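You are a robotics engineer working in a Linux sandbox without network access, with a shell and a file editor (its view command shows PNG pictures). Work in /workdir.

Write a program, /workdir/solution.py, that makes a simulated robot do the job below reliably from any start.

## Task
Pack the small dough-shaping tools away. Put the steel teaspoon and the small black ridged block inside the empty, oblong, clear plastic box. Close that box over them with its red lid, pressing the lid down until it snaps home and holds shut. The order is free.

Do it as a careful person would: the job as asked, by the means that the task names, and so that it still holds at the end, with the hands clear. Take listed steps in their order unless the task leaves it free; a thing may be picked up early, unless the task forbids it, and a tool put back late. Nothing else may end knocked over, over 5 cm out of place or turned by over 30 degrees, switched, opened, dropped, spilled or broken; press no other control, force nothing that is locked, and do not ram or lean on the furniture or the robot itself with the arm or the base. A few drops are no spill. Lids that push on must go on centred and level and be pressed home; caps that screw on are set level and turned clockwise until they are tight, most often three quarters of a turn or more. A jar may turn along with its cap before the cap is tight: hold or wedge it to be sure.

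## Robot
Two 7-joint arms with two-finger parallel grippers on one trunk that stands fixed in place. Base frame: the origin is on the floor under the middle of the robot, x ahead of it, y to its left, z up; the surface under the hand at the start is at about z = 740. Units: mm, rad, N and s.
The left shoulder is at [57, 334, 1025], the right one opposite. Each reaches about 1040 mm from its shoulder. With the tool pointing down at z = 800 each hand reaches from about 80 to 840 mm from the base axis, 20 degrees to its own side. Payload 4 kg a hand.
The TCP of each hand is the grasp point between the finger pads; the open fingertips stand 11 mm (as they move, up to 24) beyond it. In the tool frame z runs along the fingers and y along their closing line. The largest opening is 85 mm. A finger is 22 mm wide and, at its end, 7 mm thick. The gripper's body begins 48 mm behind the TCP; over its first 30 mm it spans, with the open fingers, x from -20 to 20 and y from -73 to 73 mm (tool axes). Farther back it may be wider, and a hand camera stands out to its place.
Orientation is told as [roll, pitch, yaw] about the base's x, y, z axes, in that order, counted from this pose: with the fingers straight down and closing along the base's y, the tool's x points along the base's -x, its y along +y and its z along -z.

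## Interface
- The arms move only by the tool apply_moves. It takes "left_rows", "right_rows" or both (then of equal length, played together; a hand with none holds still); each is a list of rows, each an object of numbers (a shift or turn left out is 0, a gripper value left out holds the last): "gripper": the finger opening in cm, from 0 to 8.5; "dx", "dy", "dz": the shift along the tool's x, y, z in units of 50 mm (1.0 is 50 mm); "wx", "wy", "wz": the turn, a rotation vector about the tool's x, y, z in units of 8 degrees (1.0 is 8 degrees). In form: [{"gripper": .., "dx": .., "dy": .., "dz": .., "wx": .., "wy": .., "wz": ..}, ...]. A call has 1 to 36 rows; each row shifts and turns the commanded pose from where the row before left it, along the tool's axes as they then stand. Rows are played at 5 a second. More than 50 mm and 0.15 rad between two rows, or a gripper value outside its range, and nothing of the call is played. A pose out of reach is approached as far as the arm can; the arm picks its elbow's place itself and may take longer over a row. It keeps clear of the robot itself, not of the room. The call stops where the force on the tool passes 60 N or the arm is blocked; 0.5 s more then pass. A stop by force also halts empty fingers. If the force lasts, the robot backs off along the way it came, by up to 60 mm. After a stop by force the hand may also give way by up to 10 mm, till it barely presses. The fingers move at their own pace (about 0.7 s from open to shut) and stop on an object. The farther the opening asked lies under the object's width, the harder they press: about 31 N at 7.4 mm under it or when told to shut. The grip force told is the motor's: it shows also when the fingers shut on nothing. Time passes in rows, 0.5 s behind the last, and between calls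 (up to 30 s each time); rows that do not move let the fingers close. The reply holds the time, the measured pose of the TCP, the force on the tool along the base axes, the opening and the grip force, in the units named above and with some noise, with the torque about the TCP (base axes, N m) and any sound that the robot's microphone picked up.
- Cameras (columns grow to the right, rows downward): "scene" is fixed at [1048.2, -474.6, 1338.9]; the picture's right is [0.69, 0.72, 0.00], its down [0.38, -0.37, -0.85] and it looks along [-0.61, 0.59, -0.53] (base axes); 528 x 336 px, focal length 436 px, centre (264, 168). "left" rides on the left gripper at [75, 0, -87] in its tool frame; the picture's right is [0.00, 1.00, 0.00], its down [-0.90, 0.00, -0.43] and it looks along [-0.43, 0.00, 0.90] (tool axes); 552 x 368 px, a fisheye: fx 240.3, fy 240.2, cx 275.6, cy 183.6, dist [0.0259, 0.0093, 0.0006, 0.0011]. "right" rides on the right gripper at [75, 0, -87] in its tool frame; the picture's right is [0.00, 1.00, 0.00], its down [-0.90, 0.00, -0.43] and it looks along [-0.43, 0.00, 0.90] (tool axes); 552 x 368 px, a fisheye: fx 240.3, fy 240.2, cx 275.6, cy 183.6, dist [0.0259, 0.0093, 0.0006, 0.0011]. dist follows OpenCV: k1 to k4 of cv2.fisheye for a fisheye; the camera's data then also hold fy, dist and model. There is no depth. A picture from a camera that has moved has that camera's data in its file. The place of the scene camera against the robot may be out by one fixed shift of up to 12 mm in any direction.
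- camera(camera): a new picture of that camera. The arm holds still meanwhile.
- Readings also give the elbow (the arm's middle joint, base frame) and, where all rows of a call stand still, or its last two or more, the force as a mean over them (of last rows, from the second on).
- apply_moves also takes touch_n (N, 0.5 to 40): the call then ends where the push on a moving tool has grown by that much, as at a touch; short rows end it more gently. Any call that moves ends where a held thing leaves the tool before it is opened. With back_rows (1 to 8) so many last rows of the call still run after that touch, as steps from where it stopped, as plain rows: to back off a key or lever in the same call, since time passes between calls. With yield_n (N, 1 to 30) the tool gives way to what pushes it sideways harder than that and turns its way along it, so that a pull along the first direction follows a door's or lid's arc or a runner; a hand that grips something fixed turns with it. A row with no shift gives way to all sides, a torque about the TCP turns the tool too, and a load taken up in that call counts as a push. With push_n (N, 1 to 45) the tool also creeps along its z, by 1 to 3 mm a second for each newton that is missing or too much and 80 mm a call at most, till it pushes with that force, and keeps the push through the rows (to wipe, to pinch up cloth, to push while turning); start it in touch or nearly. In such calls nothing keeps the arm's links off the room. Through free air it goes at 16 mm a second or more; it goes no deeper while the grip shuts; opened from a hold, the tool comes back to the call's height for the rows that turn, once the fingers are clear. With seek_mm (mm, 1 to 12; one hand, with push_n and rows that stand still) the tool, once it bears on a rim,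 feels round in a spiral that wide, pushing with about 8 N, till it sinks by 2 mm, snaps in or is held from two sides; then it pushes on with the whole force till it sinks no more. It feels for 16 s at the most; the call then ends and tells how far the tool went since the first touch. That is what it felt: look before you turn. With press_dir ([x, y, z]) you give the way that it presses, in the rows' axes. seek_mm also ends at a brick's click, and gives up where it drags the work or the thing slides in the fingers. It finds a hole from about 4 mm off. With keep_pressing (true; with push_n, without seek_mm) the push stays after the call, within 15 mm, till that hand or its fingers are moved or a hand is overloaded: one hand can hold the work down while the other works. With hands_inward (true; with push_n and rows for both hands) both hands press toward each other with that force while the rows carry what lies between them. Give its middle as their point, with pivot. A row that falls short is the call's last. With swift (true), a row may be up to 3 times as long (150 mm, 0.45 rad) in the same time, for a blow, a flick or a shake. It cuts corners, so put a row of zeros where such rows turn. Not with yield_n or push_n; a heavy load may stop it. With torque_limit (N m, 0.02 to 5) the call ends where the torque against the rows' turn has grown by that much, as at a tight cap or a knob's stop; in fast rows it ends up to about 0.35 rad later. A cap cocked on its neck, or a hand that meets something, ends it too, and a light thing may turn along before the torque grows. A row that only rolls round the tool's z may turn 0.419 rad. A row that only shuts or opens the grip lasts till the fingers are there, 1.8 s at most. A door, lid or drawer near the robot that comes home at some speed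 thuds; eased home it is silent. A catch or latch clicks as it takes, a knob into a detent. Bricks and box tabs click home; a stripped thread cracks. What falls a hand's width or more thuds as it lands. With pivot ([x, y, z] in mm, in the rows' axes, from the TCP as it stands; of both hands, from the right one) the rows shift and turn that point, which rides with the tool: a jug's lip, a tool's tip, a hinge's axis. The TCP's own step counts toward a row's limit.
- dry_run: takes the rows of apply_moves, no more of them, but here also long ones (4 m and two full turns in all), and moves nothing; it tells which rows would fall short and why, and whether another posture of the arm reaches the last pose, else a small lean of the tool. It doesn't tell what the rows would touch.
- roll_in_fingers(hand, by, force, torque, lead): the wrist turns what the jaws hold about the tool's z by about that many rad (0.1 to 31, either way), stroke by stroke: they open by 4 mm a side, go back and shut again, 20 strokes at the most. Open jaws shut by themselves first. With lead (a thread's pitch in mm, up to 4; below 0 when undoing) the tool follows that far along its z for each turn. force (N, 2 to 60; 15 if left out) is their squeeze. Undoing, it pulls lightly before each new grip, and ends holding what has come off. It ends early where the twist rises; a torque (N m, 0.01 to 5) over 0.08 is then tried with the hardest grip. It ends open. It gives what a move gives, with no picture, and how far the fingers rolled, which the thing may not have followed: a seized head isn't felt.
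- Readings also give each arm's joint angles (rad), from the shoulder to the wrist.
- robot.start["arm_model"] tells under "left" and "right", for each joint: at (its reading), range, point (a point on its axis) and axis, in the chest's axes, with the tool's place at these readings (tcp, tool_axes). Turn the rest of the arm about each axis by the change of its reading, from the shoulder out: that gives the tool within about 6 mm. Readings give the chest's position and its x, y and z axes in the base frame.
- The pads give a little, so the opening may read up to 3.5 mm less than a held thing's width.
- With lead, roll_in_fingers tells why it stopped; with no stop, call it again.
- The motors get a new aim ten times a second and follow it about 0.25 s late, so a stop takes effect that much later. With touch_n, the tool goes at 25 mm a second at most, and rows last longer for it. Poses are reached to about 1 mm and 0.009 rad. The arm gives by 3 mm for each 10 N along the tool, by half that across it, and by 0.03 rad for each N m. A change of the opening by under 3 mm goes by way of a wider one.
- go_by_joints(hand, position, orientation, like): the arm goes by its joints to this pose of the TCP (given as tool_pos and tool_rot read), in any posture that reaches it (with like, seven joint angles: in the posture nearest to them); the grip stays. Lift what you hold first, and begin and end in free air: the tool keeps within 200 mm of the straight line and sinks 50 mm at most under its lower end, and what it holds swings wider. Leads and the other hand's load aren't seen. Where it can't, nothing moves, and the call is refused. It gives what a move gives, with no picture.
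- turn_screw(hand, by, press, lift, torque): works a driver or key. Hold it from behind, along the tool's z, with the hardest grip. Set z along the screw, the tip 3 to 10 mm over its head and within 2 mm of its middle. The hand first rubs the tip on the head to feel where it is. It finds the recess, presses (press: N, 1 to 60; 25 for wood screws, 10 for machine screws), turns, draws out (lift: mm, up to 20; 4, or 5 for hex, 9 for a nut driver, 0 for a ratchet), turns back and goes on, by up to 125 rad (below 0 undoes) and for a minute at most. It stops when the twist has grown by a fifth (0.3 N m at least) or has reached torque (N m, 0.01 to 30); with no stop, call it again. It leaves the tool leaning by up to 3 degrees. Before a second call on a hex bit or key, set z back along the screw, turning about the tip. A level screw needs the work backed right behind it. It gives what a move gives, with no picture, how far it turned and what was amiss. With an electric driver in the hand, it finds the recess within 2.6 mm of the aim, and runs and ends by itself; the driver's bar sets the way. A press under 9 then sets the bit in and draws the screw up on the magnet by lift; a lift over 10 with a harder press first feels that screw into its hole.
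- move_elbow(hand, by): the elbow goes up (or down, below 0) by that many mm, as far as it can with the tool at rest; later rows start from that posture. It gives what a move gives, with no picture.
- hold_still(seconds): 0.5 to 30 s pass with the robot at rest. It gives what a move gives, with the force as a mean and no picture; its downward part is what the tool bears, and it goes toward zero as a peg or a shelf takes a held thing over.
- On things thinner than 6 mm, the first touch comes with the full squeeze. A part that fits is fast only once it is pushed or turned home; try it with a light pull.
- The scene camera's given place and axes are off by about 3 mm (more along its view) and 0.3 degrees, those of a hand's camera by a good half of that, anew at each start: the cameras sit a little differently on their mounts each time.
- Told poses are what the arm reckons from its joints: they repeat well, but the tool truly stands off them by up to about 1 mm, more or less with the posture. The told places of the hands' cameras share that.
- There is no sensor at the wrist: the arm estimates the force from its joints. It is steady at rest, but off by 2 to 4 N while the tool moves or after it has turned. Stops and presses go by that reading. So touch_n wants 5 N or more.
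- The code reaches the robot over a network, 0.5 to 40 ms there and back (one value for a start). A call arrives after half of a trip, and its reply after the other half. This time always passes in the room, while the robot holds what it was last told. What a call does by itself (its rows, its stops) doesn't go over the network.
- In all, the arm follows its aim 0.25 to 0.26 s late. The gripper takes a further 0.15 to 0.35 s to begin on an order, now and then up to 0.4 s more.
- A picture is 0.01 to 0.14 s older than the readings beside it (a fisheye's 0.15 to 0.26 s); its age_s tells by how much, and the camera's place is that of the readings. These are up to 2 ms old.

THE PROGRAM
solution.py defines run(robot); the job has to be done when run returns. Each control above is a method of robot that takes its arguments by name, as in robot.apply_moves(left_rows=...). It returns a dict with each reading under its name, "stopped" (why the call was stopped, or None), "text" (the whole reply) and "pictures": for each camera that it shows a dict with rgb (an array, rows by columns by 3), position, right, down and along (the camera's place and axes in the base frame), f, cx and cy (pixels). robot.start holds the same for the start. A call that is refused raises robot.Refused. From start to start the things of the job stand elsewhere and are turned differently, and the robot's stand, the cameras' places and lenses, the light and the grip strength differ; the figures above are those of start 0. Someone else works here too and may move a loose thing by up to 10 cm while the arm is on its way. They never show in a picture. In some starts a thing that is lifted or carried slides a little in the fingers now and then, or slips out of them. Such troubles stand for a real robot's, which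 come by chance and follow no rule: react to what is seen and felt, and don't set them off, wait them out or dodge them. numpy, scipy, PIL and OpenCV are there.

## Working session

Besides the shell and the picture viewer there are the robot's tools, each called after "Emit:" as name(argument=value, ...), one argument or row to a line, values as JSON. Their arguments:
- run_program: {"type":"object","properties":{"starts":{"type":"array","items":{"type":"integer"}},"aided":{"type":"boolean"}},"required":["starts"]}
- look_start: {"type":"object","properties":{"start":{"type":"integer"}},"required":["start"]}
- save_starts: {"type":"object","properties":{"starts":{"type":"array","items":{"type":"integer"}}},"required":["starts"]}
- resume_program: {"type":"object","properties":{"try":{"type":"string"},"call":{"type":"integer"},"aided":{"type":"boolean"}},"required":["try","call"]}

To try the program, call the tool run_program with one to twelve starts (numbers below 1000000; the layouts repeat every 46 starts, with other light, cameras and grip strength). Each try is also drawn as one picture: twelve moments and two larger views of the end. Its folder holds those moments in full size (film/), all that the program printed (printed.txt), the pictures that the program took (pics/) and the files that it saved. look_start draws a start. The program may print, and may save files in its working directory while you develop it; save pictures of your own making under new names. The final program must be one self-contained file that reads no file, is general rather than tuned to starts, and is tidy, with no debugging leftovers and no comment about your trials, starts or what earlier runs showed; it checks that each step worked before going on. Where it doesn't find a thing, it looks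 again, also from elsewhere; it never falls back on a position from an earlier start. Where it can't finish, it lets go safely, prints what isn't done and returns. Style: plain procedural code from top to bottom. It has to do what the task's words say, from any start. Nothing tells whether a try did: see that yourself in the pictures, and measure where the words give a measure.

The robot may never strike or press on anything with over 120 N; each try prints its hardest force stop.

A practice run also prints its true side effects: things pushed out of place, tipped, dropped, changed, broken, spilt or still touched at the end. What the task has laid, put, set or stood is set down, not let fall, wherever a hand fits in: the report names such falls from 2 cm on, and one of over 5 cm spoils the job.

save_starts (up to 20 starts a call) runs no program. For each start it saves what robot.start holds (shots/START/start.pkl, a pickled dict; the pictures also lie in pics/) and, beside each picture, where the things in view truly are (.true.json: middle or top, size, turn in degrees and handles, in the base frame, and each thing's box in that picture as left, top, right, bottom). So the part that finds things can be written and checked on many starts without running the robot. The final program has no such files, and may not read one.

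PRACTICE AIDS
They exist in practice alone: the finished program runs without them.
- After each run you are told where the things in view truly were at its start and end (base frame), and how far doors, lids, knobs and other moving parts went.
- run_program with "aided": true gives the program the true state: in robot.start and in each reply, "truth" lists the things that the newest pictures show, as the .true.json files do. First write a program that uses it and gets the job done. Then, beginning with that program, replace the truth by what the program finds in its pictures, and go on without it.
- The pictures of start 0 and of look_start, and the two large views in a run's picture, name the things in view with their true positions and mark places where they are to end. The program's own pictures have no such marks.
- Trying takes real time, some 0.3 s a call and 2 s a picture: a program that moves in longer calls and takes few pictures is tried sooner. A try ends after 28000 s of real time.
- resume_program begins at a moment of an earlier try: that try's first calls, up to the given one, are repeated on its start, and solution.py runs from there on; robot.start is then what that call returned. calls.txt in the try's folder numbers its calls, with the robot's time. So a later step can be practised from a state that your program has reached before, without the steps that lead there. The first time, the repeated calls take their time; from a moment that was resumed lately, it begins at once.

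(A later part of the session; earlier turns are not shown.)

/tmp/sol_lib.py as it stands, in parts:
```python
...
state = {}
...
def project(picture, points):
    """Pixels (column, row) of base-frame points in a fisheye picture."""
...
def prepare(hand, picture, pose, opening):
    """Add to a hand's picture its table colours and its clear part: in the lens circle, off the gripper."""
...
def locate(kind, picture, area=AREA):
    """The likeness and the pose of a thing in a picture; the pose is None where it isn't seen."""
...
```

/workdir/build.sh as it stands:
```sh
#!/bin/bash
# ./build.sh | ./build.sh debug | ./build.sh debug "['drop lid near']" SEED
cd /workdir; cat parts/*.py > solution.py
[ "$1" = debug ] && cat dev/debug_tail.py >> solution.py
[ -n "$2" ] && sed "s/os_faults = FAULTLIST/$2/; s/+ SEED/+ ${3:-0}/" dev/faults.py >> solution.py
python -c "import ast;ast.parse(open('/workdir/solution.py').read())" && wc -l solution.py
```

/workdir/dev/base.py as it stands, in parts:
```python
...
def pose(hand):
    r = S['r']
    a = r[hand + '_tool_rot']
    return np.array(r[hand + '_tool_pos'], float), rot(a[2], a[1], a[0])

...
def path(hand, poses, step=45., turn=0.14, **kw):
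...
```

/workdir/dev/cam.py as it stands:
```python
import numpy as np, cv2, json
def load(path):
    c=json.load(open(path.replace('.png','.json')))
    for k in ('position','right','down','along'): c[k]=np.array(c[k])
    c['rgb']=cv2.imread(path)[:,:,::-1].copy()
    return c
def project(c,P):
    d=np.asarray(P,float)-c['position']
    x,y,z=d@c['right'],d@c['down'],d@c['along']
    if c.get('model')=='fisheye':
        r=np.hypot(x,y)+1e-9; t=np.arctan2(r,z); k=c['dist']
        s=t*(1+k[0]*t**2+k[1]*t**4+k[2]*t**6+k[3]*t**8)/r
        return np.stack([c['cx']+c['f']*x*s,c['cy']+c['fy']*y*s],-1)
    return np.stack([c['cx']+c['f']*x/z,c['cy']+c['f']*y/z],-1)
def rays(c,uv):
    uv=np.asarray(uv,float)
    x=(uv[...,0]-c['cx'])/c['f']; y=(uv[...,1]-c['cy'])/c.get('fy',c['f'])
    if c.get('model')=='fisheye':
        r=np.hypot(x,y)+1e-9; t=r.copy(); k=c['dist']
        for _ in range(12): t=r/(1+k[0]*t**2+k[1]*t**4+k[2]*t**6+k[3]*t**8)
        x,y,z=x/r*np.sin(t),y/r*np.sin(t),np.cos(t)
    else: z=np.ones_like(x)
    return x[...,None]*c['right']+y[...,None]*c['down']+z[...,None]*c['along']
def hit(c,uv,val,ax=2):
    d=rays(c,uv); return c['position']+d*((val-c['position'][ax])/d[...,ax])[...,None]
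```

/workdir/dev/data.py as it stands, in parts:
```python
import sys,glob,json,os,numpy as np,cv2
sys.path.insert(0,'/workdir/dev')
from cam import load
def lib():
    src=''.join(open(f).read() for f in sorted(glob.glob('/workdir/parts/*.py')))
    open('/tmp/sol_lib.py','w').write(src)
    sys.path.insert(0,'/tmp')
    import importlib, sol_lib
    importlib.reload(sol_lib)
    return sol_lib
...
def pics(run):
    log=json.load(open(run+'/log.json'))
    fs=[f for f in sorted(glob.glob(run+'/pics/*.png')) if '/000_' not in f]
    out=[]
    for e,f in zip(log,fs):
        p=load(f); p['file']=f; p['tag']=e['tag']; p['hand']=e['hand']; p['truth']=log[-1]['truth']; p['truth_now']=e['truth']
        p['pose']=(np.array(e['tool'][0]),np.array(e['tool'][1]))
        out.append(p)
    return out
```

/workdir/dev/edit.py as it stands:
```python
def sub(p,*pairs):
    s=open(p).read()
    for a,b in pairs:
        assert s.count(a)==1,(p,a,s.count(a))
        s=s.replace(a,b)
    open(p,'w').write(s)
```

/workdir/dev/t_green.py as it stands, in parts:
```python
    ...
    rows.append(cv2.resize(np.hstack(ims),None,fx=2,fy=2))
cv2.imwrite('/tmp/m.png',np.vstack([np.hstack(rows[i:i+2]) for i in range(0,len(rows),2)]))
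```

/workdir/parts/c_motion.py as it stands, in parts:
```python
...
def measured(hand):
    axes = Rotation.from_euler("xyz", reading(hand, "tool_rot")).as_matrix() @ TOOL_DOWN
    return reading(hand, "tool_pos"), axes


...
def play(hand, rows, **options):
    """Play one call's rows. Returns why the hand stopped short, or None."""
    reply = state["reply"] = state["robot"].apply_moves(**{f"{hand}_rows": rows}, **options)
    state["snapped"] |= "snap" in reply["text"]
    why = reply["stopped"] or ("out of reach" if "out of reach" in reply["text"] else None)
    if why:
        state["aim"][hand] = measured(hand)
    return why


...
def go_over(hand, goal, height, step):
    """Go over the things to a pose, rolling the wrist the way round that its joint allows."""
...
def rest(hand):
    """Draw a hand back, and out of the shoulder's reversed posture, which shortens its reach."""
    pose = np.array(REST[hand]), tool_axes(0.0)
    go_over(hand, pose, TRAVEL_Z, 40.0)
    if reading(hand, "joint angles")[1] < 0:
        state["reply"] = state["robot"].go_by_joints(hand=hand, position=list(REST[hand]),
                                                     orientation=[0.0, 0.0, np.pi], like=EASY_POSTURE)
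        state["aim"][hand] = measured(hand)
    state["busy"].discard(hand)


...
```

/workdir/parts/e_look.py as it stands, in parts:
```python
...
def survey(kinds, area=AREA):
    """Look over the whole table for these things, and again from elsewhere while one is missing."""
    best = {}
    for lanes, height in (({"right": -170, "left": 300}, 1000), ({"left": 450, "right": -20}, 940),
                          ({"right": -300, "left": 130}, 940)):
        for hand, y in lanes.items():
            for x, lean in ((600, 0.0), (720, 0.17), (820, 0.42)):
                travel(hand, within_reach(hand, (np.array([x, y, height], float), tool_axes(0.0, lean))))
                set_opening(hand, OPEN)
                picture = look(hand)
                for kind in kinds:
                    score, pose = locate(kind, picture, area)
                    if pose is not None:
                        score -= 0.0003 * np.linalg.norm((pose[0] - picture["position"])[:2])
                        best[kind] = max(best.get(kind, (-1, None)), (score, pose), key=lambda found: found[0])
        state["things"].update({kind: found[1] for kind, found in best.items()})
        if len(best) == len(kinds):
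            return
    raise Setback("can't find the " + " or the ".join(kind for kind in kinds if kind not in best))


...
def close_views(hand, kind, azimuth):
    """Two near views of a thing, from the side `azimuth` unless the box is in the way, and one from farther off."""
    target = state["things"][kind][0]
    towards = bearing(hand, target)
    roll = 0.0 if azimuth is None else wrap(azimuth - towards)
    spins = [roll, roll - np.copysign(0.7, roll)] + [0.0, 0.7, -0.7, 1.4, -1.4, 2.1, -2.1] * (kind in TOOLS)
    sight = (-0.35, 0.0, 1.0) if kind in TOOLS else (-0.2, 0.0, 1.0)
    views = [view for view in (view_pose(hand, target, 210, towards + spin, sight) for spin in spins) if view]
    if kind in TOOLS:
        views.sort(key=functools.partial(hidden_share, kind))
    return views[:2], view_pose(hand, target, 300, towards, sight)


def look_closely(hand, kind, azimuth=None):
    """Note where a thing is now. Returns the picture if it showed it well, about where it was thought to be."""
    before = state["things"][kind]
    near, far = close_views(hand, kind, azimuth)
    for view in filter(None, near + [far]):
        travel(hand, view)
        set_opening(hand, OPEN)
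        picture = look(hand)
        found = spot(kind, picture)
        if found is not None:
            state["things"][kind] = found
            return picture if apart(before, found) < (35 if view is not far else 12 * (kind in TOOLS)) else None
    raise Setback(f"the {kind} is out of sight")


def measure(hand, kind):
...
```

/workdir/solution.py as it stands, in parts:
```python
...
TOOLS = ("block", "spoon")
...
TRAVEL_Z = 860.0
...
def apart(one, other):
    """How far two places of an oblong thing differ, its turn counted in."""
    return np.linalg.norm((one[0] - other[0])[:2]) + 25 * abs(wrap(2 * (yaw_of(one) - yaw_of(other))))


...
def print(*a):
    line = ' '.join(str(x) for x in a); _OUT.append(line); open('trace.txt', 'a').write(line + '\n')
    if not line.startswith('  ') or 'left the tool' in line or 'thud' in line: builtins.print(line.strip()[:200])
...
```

```bash
cd /workdir; cat > dev/ends.py <<'E'
# usage: ends.py RUN : the final scene view of each try of a run -> /tmp/m.png
import sys,glob,cv2,numpy as np,re
ims=[]
for d in sorted(glob.glob(f'/workdir/runs/{sys.argv[1]}_start*'),key=lambda d:int(d.split('start')[1])):
    im=cv2.resize(cv2.imread(d+'/film.png')[600:,:636],(500,315),interpolation=cv2.INTER_AREA)
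    cv2.putText(im,d.split('_')[-1],(5,20),0,0.7,(0,255,255),2); ims.append(im)
while len(ims)%3: ims.append(ims[0]*0)
cv2.imwrite('/tmp/m.png',np.vstack([np.hstack(ims[i:i+3]) for i in range(0,len(ims),3)]))
E
python dev/ends.py 055; for d in runs/055_*; do echo ${d##*start}:$(grep -c "heard: snap" $d/trace.txt); done | xargs; grep -B8 -A14 "out of sight" runs/055_start141/trace.txt | cut -c1-140
```

```text
139:1 140:1 141:1 142:1 143:1 144:1 145:1 146:1 147:1 148:1 149:1 150:1
  #60 spot block at [930.3 -13.  747. ] yaw 83
  #60 rearrange ['block'] ('block', array([-195.,  330.,    0.]))
      #65 t=141.5 left stop=row 8 (left hand): TOUCH [] F=[0.2, -0.1, 1.2] w=0.0
  #65 touch_down -1.075414744822183 z 777.0 w 0.0
  #65 touch block left lean 44
  #72 spot block None (true None)
  #74 spot block None (true None)
  #76 spot block None (true None)
While putting the spoon and the block in the box: the block is out of sight
  #79 spot lid at [ 729.1 -171.2  753. ] yaw -90
  #82 spot box at [650.2  42.  801. ] yaw 113
  #84 spot block None (true None)
  #86 spot block None (true None)
  #88 spot block None (true None)
  #102 survey block at [844.   96.7 747. ] yaw 87
  #102 edge 554.0
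  #102 plan block ('left', 0.35, 1, 1)
  #104 spot block at [843.2  94.8 747. ] yaw 90
  #108 touch_down None z 767.7 w 80.3
  #109 grip left block 0.0
While putting the spoon and the block in the box: the block is not in the grip, which reads 0.0 mm
  #110 released [array([842.4,  92.8, 776.5])]
  #114 spot lid at [ 729.2 -171.6  753. ] yaw -90
```

View /tmp/m.png

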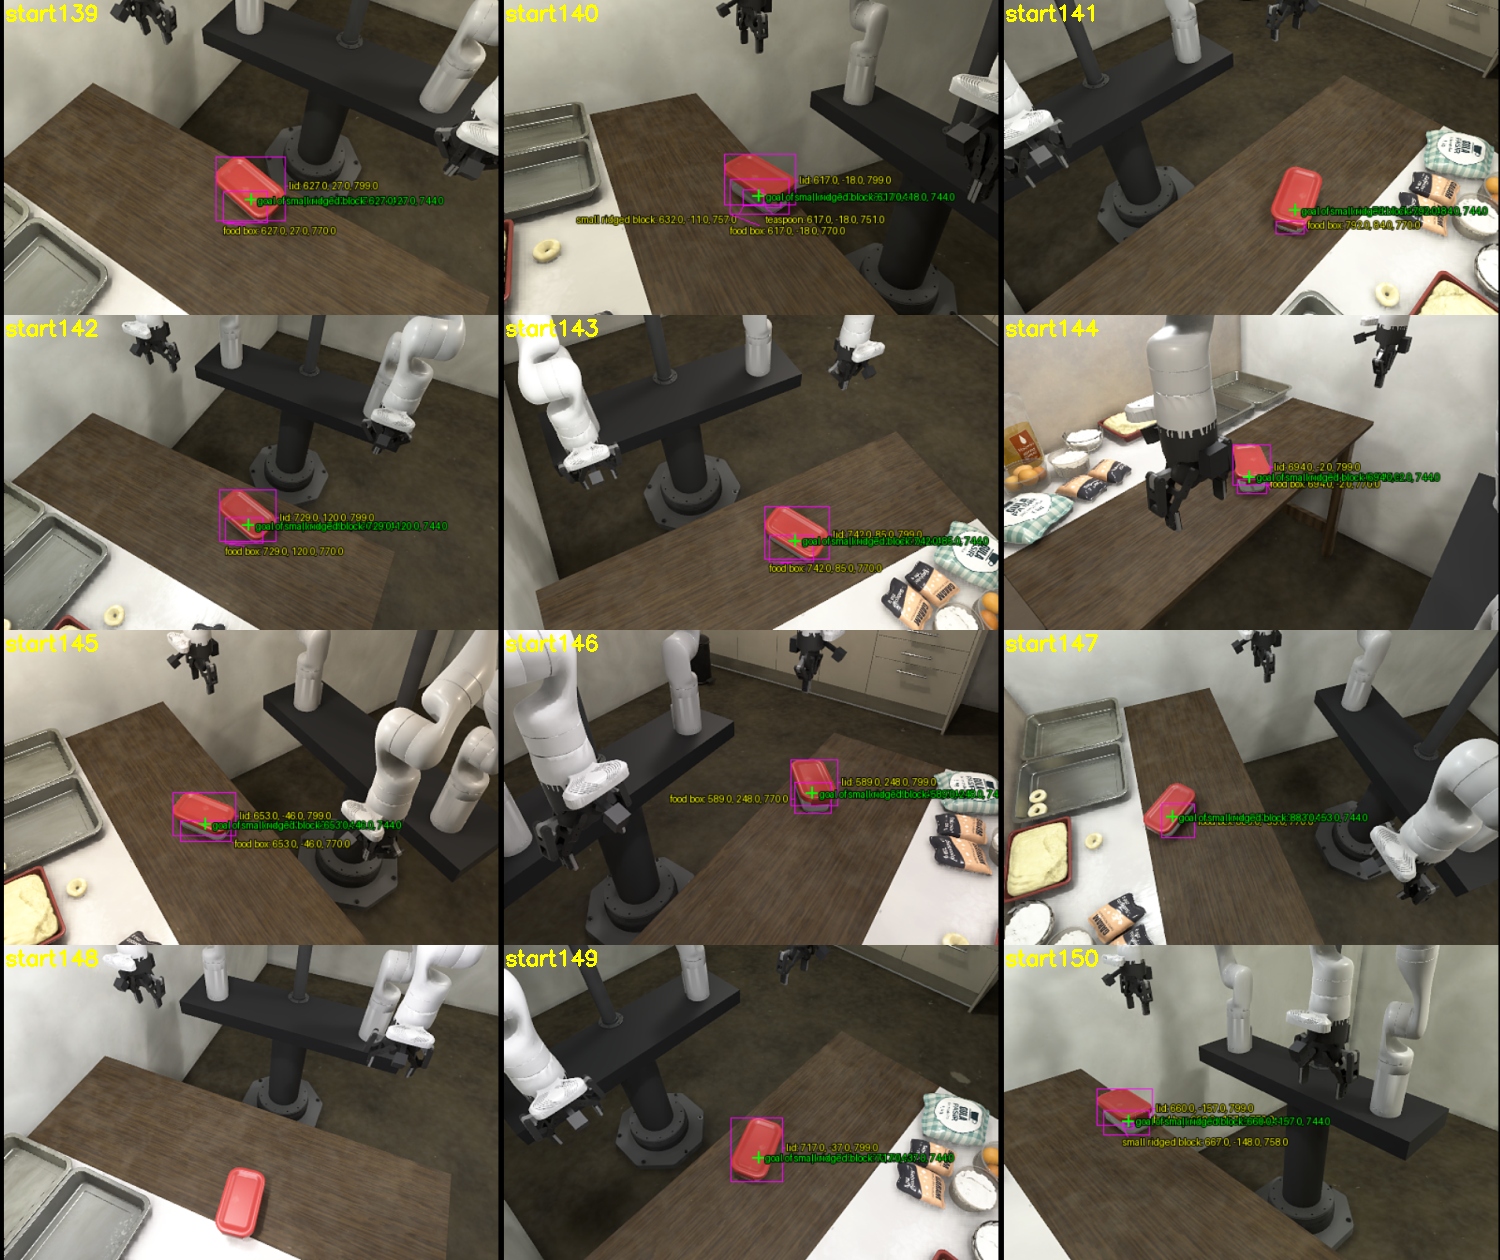

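```bash
cd /workdir && cat dev/data.py && cat > dev/inside.py <<'E'
# usage: inside.py RUN : the last close view of the open box in each try -> /tmp/m2.png
import sys; sys.path.insert(0,'/workdir/dev')
from data import *
from multiprocessing import Pool
def one(d):
    L=lib(); L.state.update(tint={},things={})
    fs=[f for f in sorted(glob.glob(d+'/pics/*.png'),key=lambda f:int(os.path.basename(f).split('_')[0])) if '/000_' not in f and 'scene' not in f]
    def prep(f):
        p=load(f); y=np.array(p['right']); dn=np.array(p['down']); al=np.array(p['along'])
        x=-0.9028*dn-0.43*al; z=-0.43*dn+0.9028*al; R=np.c_[x,y,z]
        hand='left' if 'left' in os.path.basename(f) else 'right'
        return L.prepare(hand,p,(np.array(p['position'])-R@L.CAMERA_AT,R),85.0)
    for h in ('left','right'): prep([f for f in fs if h in os.path.basename(f)][0])
    for f in fs[::-1]:
        p=prep(f); s,pose=L.locate('box',p)
        if pose is not None and np.linalg.norm((pose[0]-p['position'])[:2])<110:
            u,v=L.project(p,pose[0]-[0,0,40]).astype(int); h=115
            im=cv2.resize(cv2.copyMakeBorder(p['rgb'][:,:,::-1].copy(),h,h,h,h,0)[v:v+2*h,u:u+2*h],(330,330),interpolation=cv2.INTER_CUBIC)
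            cv2.putText(im,d.split('_')[-1]+' '+os.path.basename(f)[:-4],(4,16),0,0.55,(0,255,255),1); return im
    return np.zeros((330,330,3),np.uint8)
ds=sorted(glob.glob(f'/workdir/runs/{sys.argv[1]}_start*'),key=lambda d:int(d.split('start')[1]))
ims=Pool(4).map(one,ds)
while len(ims)%4: ims.append(ims[0]*0)
cv2.imwrite('/tmp/m2.png',np.vstack([np.hstack(ims[i:i+4]) for i in range(0,len(ims),4)]))
E
python dev/inside.py 055
```

```text
import sys,glob,json,os,numpy as np,cv2
sys.path.insert(0,'/workdir/dev')
from cam import load
def lib():
    src=''.join(open(f).read() for f in sorted(glob.glob('/workdir/parts/*.py')))
    open('/tmp/sol_lib.py','w').write(src)
    sys.path.insert(0,'/tmp')
    import importlib, sol_lib
    importlib.reload(sol_lib)
    return sol_lib
def runs():
    return sorted(glob.glob('/workdir/runs/01[234]_start*'),key=lambda p:int(p.split('start')[-1]))
def pics(run):
    log=json.load(open(run+'/log.json'))
    fs=[f for f in sorted(glob.glob(run+'/pics/*.png')) if '/000_' not in f]
    out=[]
    for e,f in zip(log,fs):
        p=load(f); p['file']=f; p['tag']=e['tag']; p['hand']=e['hand']; p['truth']=log[-1]['truth']; p['truth_now']=e['truth']
        p['pose']=(np.array(e['tool'][0]),np.array(e['tool'][1]))
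        out.append(p)
    return outmultiprocessing.pool.RemoteTraceback: 
"""
Traceback (most recent call last):
  File "/workdir/dev/inside.py", line 6, in one
    L=lib(); L.state.update(tint={},things={})
             ^^^^^^^
AttributeError: module 'sol_lib' has no attribute 'state'
"""

The above exception was the direct cause of the following exception:

Traceback (most recent call last):
  File "/workdir/dev/inside.py", line 22, in <module>
    ims=Pool(4).map(one,ds)
AttributeError: module 'sol_lib' has no attribute 'state'
```

View /tmp/m2.png

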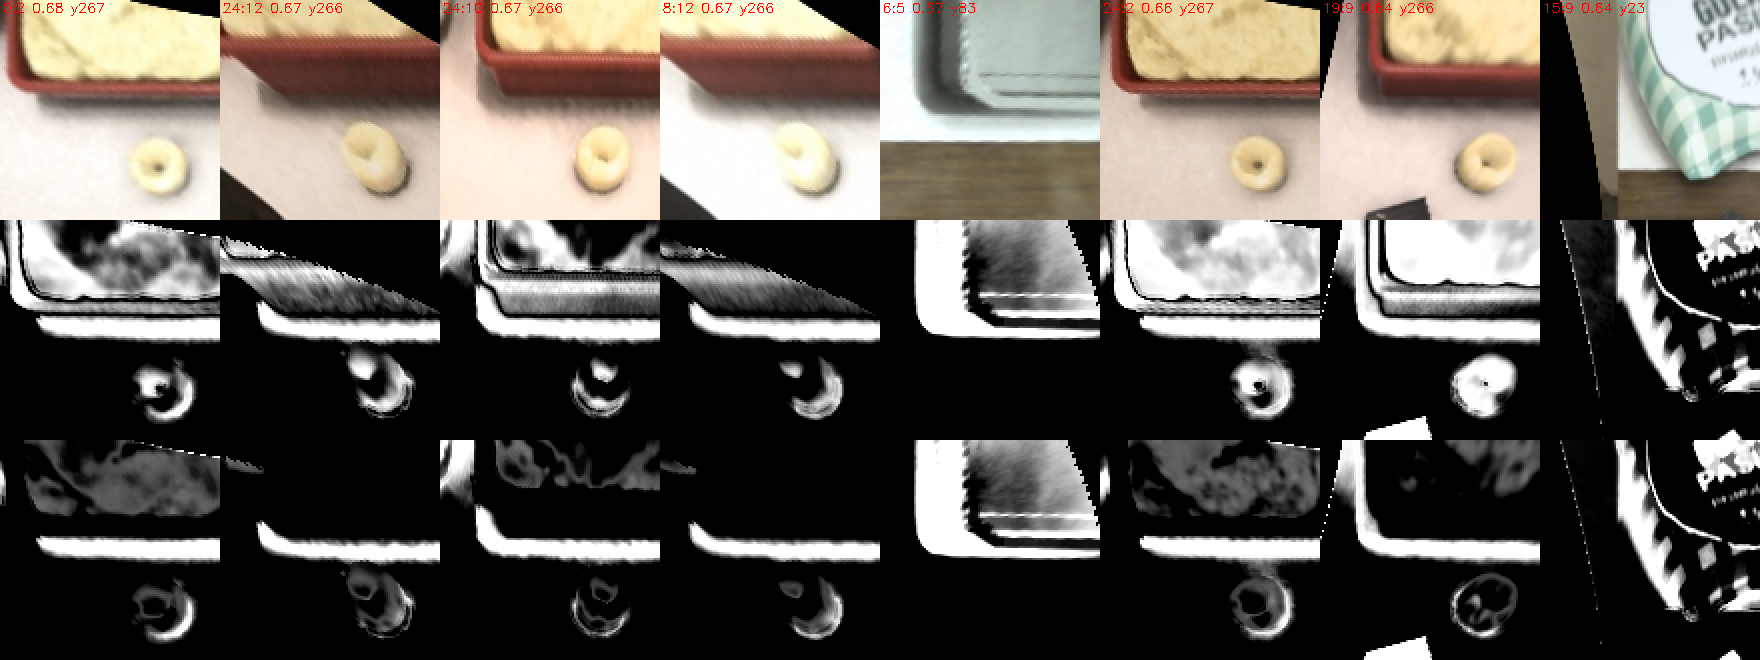

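```bash
cd /workdir && sed -i 's/^def one(d):/L=lib()\ndef one(d):/; s/    L=lib(); L.state/    L.state/' dev/inside.py && rm /tmp/m2.png && python dev/inside.py 055
```

```text
(no output)
```

View /tmp/m2.png

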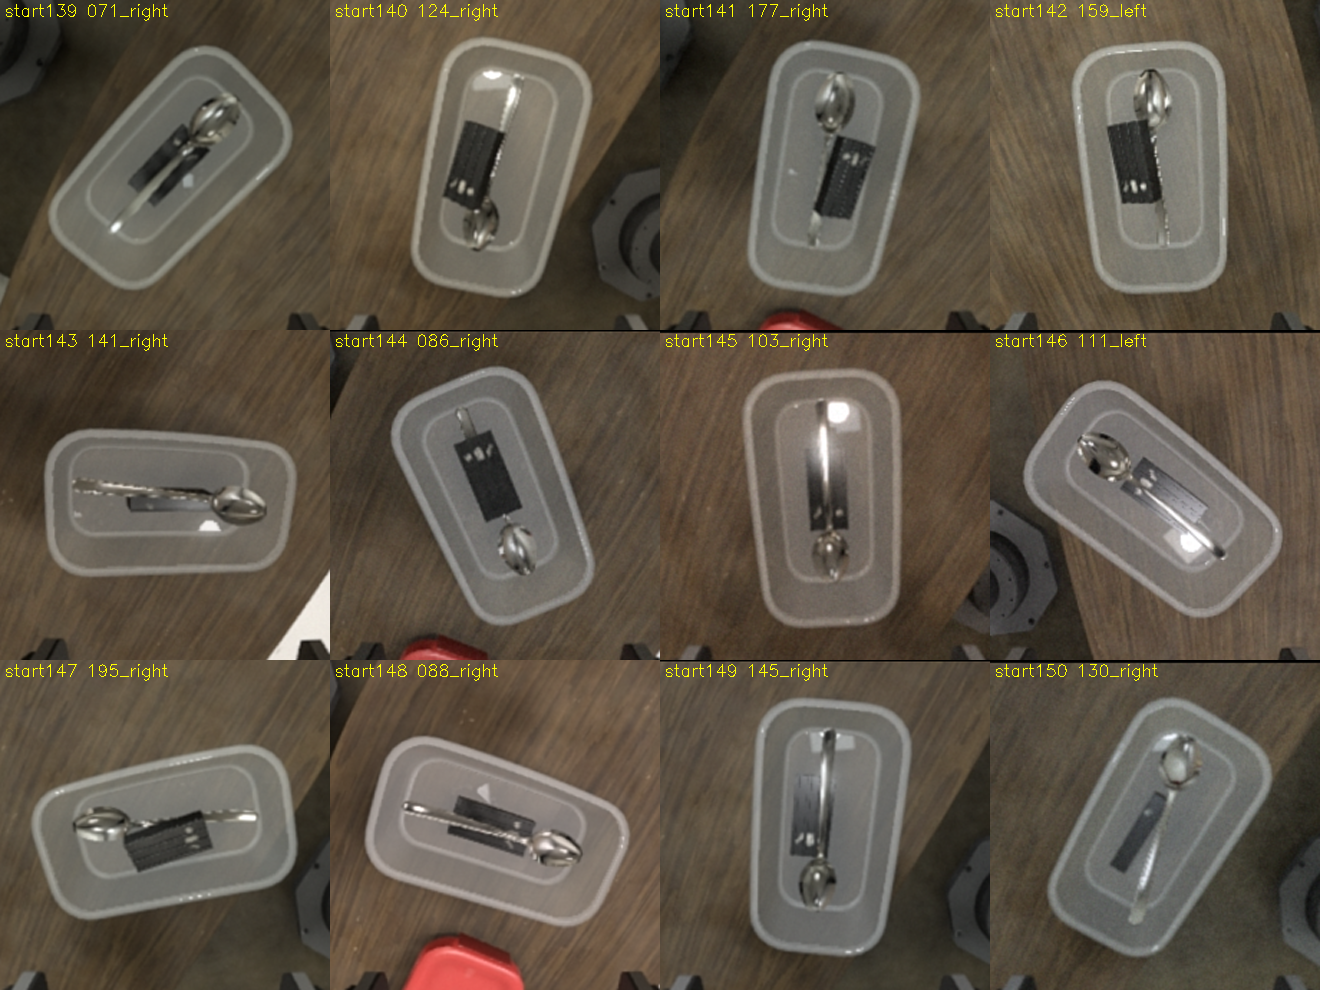

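```bash
cd /workdir && python - <<'E'
import sys; sys.path.insert(0,'dev')
from edit import sub
sub('parts/e_look.py',
('''            state["things"][kind] = found
            return picture if apart(before, found) < (35 if view is not far else 12 * (kind in TOOLS)) else None
''','''            state["things"][kind] = found
            if view is far:
                return picture if kind in TOOLS and apart(before, found) < 12 else None
            return picture if apart(before, found) < 35 else None
'''),
('''    spins = [roll, roll - np.copysign(0.7, roll)] + [0.0, 0.7, -0.7, 1.4, -1.4, 2.1, -2.1] * (kind in TOOLS)
    sight = (-0.35, 0.0, 1.0) if kind in TOOLS else (-0.2, 0.0, 1.0)
''','''    spins, sight = [roll, roll - np.copysign(0.7, roll)], (-0.2, 0.0, 1.0)
    if kind in TOOLS:
        spins, sight = spins + [0.0, 0.7, -0.7, 1.4, -1.4, 2.1, -2.1], (-0.35, 0.0, 1.0)
'''))
sub('parts/c_motion.py',
('''    go_over(hand, pose, TRAVEL_Z, 40.0)
    if reading''','''    go_over(hand, pose, TRAVEL_Z, 40.0)
    state["busy"].discard(hand)
    if reading'''),
('''        state["aim"][hand] = measured(hand)
    state["busy"].discard(hand)
''','''        state["aim"][hand] = measured(hand)
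'''))
E
./build.sh; awk 'length>120' solution.py; python -m pyflakes solution.py 2>&1 | head; grep -nE "truth|open\(|DEBUG|debug|print\(|pickle|json" solution.py; grep -n "#" solution.py | grep -v -- "-----"; python - <<'E'
import ast,re
s=open('/workdir/solution.py').read(); t=ast.parse(s)
names=[n.name for n in t.body if isinstance(n,(ast.FunctionDef,ast.ClassDef))]+[x.id for n in t.body if isinstance(n,ast.Assign) for x in n.targets if isinstance(x,ast.Name)]
print('unused:',[n for n in names if len(re.findall(r'\b'+n+r'\b',s))<2])
E
cp solution.py solution_final_056.py
```

```text
1400 solution.py
python3.13: No module named pyflakes
654:    points = footprint(kind, state["things"][kind], 4.0)
719:def footprint(kind, pose, margin=0.0):
753:    return not lid_is_on() and gap("box", things["box"], footprint("lid", things["lid"])).min() < -8
849:        footprint("lid", compose(pose, LID_IN_HAND), 30.0)).all()]
874:    edge = footprint(kind, state["things"][kind], 6.0)
984:        gap("box", box, footprint(name, pose)).min() > (clearance if name == kind else 30)
1073:            print(f"While setting the {held['kind']} down: {setback}")
1368:            print(f"While {name}: {setback}")
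1396:            print("Not done:", "; ".join(to_do))
23:REACH = 722.0  # shoulder to wrist, with the elbow still a little bent
29:FLOOR = TABLE + 4  # of the box
32:AREA = ((420.0, 1120.0), (-480.0, 720.0))  # where things are looked for: x range, y range
34:# Footprints (length, width, corner radius), tops, and the heights of the things' own frames.
42:# Openings on the way down to a thing, on it, and to let it go.
45:LID_IN_HAND = np.array([93.9, 0.0, 9.3]), np.diag([1.0, -1.0, -1.0])  # held by its tab, in the tool frame
443:    # The clear box shows as a grey patch with a light rim over the wood, and hardly at all over the mat.
537:        # The lid's x runs from the tab to the far end; on the table the tab props its own end up.
1305:    pushed = 7 * heading(direction)  # the hook takes the box along a little
unused: []
```

Emit:
run_program(
  starts=[36,37,38,39,40,41,42,43,44,45],
)

```text
start 36: the program ran to its end; ended at 791 s after 523 calls; force stops 0; side effects: none; picture: runs/056_start36/film.png
truly, at the start (base frame, mm): teaspoon middle [651.0, 337.0, 747.0], turned -17.0 degrees; food box top [865.0, -25.0, 744.0], turned 24.0 degrees; small ridged block middle [766.0, 265.0, 746.0], turned -86.0 degrees; food box middle [865.0, -25.0, 770.0], turned 24.0 degrees; lid middle [730.0, -220.0, 753.0], turned -90.0 degrees
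truly, at the end (base frame, mm): teaspoon middle [576.0, 280.0, 745.0], turned 15.0 degrees; food box top [699.0, 52.0, 744.0], turned 25.0 degrees; small ridged block middle [701.0, 53.0, 750.0], turned -155.0 degrees; food box middle [699.0, 52.0, 770.0], turned 25.0 degrees; lid middle [730.0, -220.0, 753.0], turned -90.0 degrees
While putting the spoon and the block in the box: the left hand stopped short: stopped in row 9 (left hand): the held thing left the tool; the commanded pose is now the measured one
While putting the spoon and the block in the box: the left hand stopped short: stopped in row 9 (left hand): the held thing left the tool; the commanded pose is now the measured one
While putting the spoon and the block in the box: the left hand stopped short: stopped in row 8 (left hand): the held thing left the tool; the commanded pose is now the measured one
While putting the spoon and the block in the box: can't find the spoon
While putting the spoon and the block in the box: can't find the spoon
While putting the spoon and the block in the box: can't find the spoon
While putting the spoon and the block in the box: can't find the spoon
While putting the spoon and the block in the box: can't find the spoon
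While putting the spoon and the block in the box: can't find the spoon
While putting the spoon and the block in the box: can't find the spoon
Not done: putting the spoon and the block in the box; shutting the box; sliding the box back

start 37: the program ran to its end; ended at 230 s after 121 calls; force stops 0; side effects: none; picture: runs/056_start37/film.png
truly, at the start (base frame, mm): teaspoon middle [758.0, 296.0, 747.0], turned -141.0 degrees; food box top [915.0, -37.0, 744.0], turned -3.0 degrees; small ridged block middle [648.0, 244.0, 746.0], turned -173.0 degrees; food box middle [915.0, -37.0, 770.0], turned -3.0 degrees; lid middle [730.0, -220.0, 753.0], turned -90.0 degrees
truly, at the end (base frame, mm): food box top [902.0, -35.0, 744.0], turned -5.0 degrees; food box middle [902.0, -35.0, 770.0], turned -5.0 degrees

start 38: the program ran to its end; ended at 204 s after 117 calls; force stops 0; side effects: none; picture: runs/056_start38/film.png
truly, at the start (base frame, mm): teaspoon middle [767.0, 409.0, 747.0], turned -10.0 degrees; food box top [709.0, 75.0, 744.0], turned -65.0 degrees; small ridged block middle [845.0, 298.0, 746.0], turned 25.0 degrees; food box middle [709.0, 75.0, 770.0], turned -65.0 degrees; lid middle [730.0, -220.0, 753.0], turned -90.0 degrees
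truly, at the end (base frame, mm): teaspoon middle [712.0, 69.0, 751.0], turned -66.0 degrees; food box top [712.0, 69.0, 744.0], turned -65.0 degrees; small ridged block middle [697.0, 65.0, 757.0], turned 109.0 degrees; food box middle [712.0, 69.0, 770.0], turned -65.0 degrees; lid middle [712.0, 69.0, 799.0], turned -65.0 degrees

start 39: the program ran to its end; ended at 279 s after 156 calls; force stops 0; side effects: none; picture: runs/056_start39/film.png
truly, at the start (base frame, mm): teaspoon middle [901.0, 142.0, 747.0], turned 3.0 degrees; food box top [772.0, 26.0, 744.0], turned 148.0 degrees; small ridged block middle [775.0, 465.0, 746.0], turned 29.0 degrees; food box middle [772.0, 26.0, 770.0], turned 148.0 degrees
truly, at the end (base frame, mm): food box top [762.0, 18.0, 744.0], turned 149.0 degrees; small ridged block middle [770.0, 13.0, 750.0], turned 149.0 degrees; food box middle [762.0, 18.0, 770.0], turned 149.0 degrees

start 40: the program ran to its end; ended at 351 s after 197 calls; force stops 0; side effects: none; picture: runs/056_start40/film.png
truly, at the start (base frame, mm): teaspoon middle [766.0, 481.0, 747.0], turned -1.0 degrees; food box top [812.0, -86.0, 744.0], turned 90.0 degrees; small ridged block middle [960.0, 141.0, 746.0], turned -5.0 degrees; food box middle [812.0, -86.0, 770.0], turned 90.0 degrees; lid middle [780.0, -270.0, 753.0], turned -90.0 degrees
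truly, at the end (base frame, mm): teaspoon middle [803.0, -86.0, 757.0], turned -80.0 degrees; food box top [803.0, -85.0, 744.0], turned 99.0 degrees; small ridged block middle [807.0, -79.0, 750.0], turned -76.0 degrees; food box middle [803.0, -85.0, 770.0], turned 99.0 degrees
While putting the spoon and the block in the box: the block is not in the grip, which reads 0.0 mm
While putting the spoon and the block in the box: the spoon is not in the grip, which reads 0.0 mm

start 41: the program ran to its end; ended at 336 s after 187 calls; force stops 0; side effects: none; picture: runs/056_start41/film.png
truly, at the start (base frame, mm): teaspoon middle [766.0, 233.0, 747.0], turned 20.0 degrees; food box top [688.0, 19.0, 744.0], turned 139.0 degrees; small ridged block middle [998.0, 37.0, 746.0], turned -172.0 degrees; food box middle [688.0, 19.0, 770.0], turned 139.0 degrees; lid middle [780.0, -170.0, 753.0], turned -90.0 degrees
truly, at the end (base frame, mm): teaspoon middle [703.0, 11.0, 751.0], turned -41.0 degrees; food box top [702.0, 11.0, 744.0], turned 139.0 degrees; small ridged block middle [691.0, 1.0, 756.0], turned -50.0 degrees; food box middle [702.0, 11.0, 770.0], turned 139.0 degrees
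While shutting the box: the lid did not snap

start 42: the program ran to its end; ended at 165 s after 92 calls; force stops 0; side effects: none; picture: runs/056_start42/film.png
truly, at the start (base frame, mm): teaspoon middle [700.0, 436.0, 747.0], turned -129.0 degrees; food box top [627.0, 187.0, 744.0], turned 30.0 degrees; small ridged block middle [854.0, 216.0, 746.0], turned 69.0 degrees; food box middle [627.0, 187.0, 770.0], turned 30.0 degrees
truly, at the end (base frame, mm): teaspoon middle [633.0, 190.0, 760.0], turned -148.0 degrees; food box top [634.0, 192.0, 744.0], turned 30.0 degrees; small ridged block middle [638.0, 182.0, 750.0], turned 31.0 degrees; food box middle [634.0, 192.0, 770.0], turned 30.0 degrees; lid middle [634.0, 192.0, 799.0], turned 30.0 degrees

start 43: the program ran to its end; ended at 281 s after 170 calls; force stops 0; side effects: none; picture: runs/056_start43/film.png
truly, at the start (base frame, mm): teaspoon middle [684.0, 369.0, 747.0], turned 38.0 degrees; food box top [687.0, 29.0, 744.0], turned 71.0 degrees; small ridged block middle [703.0, 158.0, 746.0], turned 6.0 degrees; food box middle [687.0, 29.0, 770.0], turned 71.0 degrees; lid middle [680.0, -220.0, 753.0], turned -90.0 degrees
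truly, at the end (base frame, mm): teaspoon middle [690.0, 36.0, 757.0], turned -114.0 degrees; food box top [687.0, 37.0, 744.0], turned 72.0 degrees; food box middle [687.0, 37.0, 770.0], turned 72.0 degrees; lid middle [687.0, 37.0, 799.0], turned 72.0 degrees
While putting the spoon and the block in the box: the block is not in the grip, which reads 0.0 mm
While putting the spoon and the block in the box: the left hand stopped short: stopped in row 12 (left hand): the held thing left the tool; the commanded pose is now the measured one
While putting the spoon and the block in the box: the spoon is not in the grip, which reads 0.0 mm
While putting the spoon and the block in the box: the spoon is not in the grip, which reads 0.0 mm

start 44: the program ran to its end; ended at 359 s after 204 calls; force stops 0; side effects: none; picture: runs/056_start44/film.png
truly, at the start (base frame, mm): teaspoon middle [707.0, 112.0, 747.0], turned 179.0 degrees; food box top [737.0, -58.0, 744.0], turned 44.0 degrees; small ridged block middle [871.0, 238.0, 746.0], turned -167.0 degrees; food box middle [737.0, -58.0, 770.0], turned 44.0 degrees; lid middle [730.0, -270.0, 753.0], turned -90.0 degrees
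truly, at the end (base frame, mm): teaspoon middle [717.0, -58.0, 753.0], turned -135.0 degrees; food box top [719.0, -60.0, 744.0], turned 36.0 degrees; small ridged block middle [733.0, -70.0, 750.0], turned -150.0 degrees; food box middle [719.0, -60.0, 770.0], turned 36.0 degrees; lid middle [719.0, -60.0, 799.0], turned 36.0 degrees
While putting the spoon and the block in the box: the spoon is not in the grip, which reads 0.0 mm
While putting the spoon and the block in the box: the left hand stopped short: stopped in row 12 (left hand): the held thing left the tool; the commanded pose is now the measured one
While putting the spoon and the block in the box: the spoon has caught on the rim

start 45: the program ran to its end; ended at 285 s after 161 calls; force stops 0; side effects: none; picture: runs/056_start45/film.png
truly, at the start (base frame, mm): teaspoon middle [772.0, 443.0, 747.0], turned -46.0 degrees; food box top [930.0, 80.0, 744.0], turned -28.0 degrees; small ridged block middle [778.0, 283.0, 746.0], turned -140.0 degrees; food box middle [930.0, 80.0, 770.0], turned -28.0 degrees
truly, at the end (base frame, mm): food box middle [917.0, 83.0, 770.0], turned -28.0 degrees
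While putting the spoon and the block in the box: the block did not go down into the box
```

```bash
cd /workdir; python dev/ends.py 056; python dev/inside.py 056
```

```text
(no output)
```

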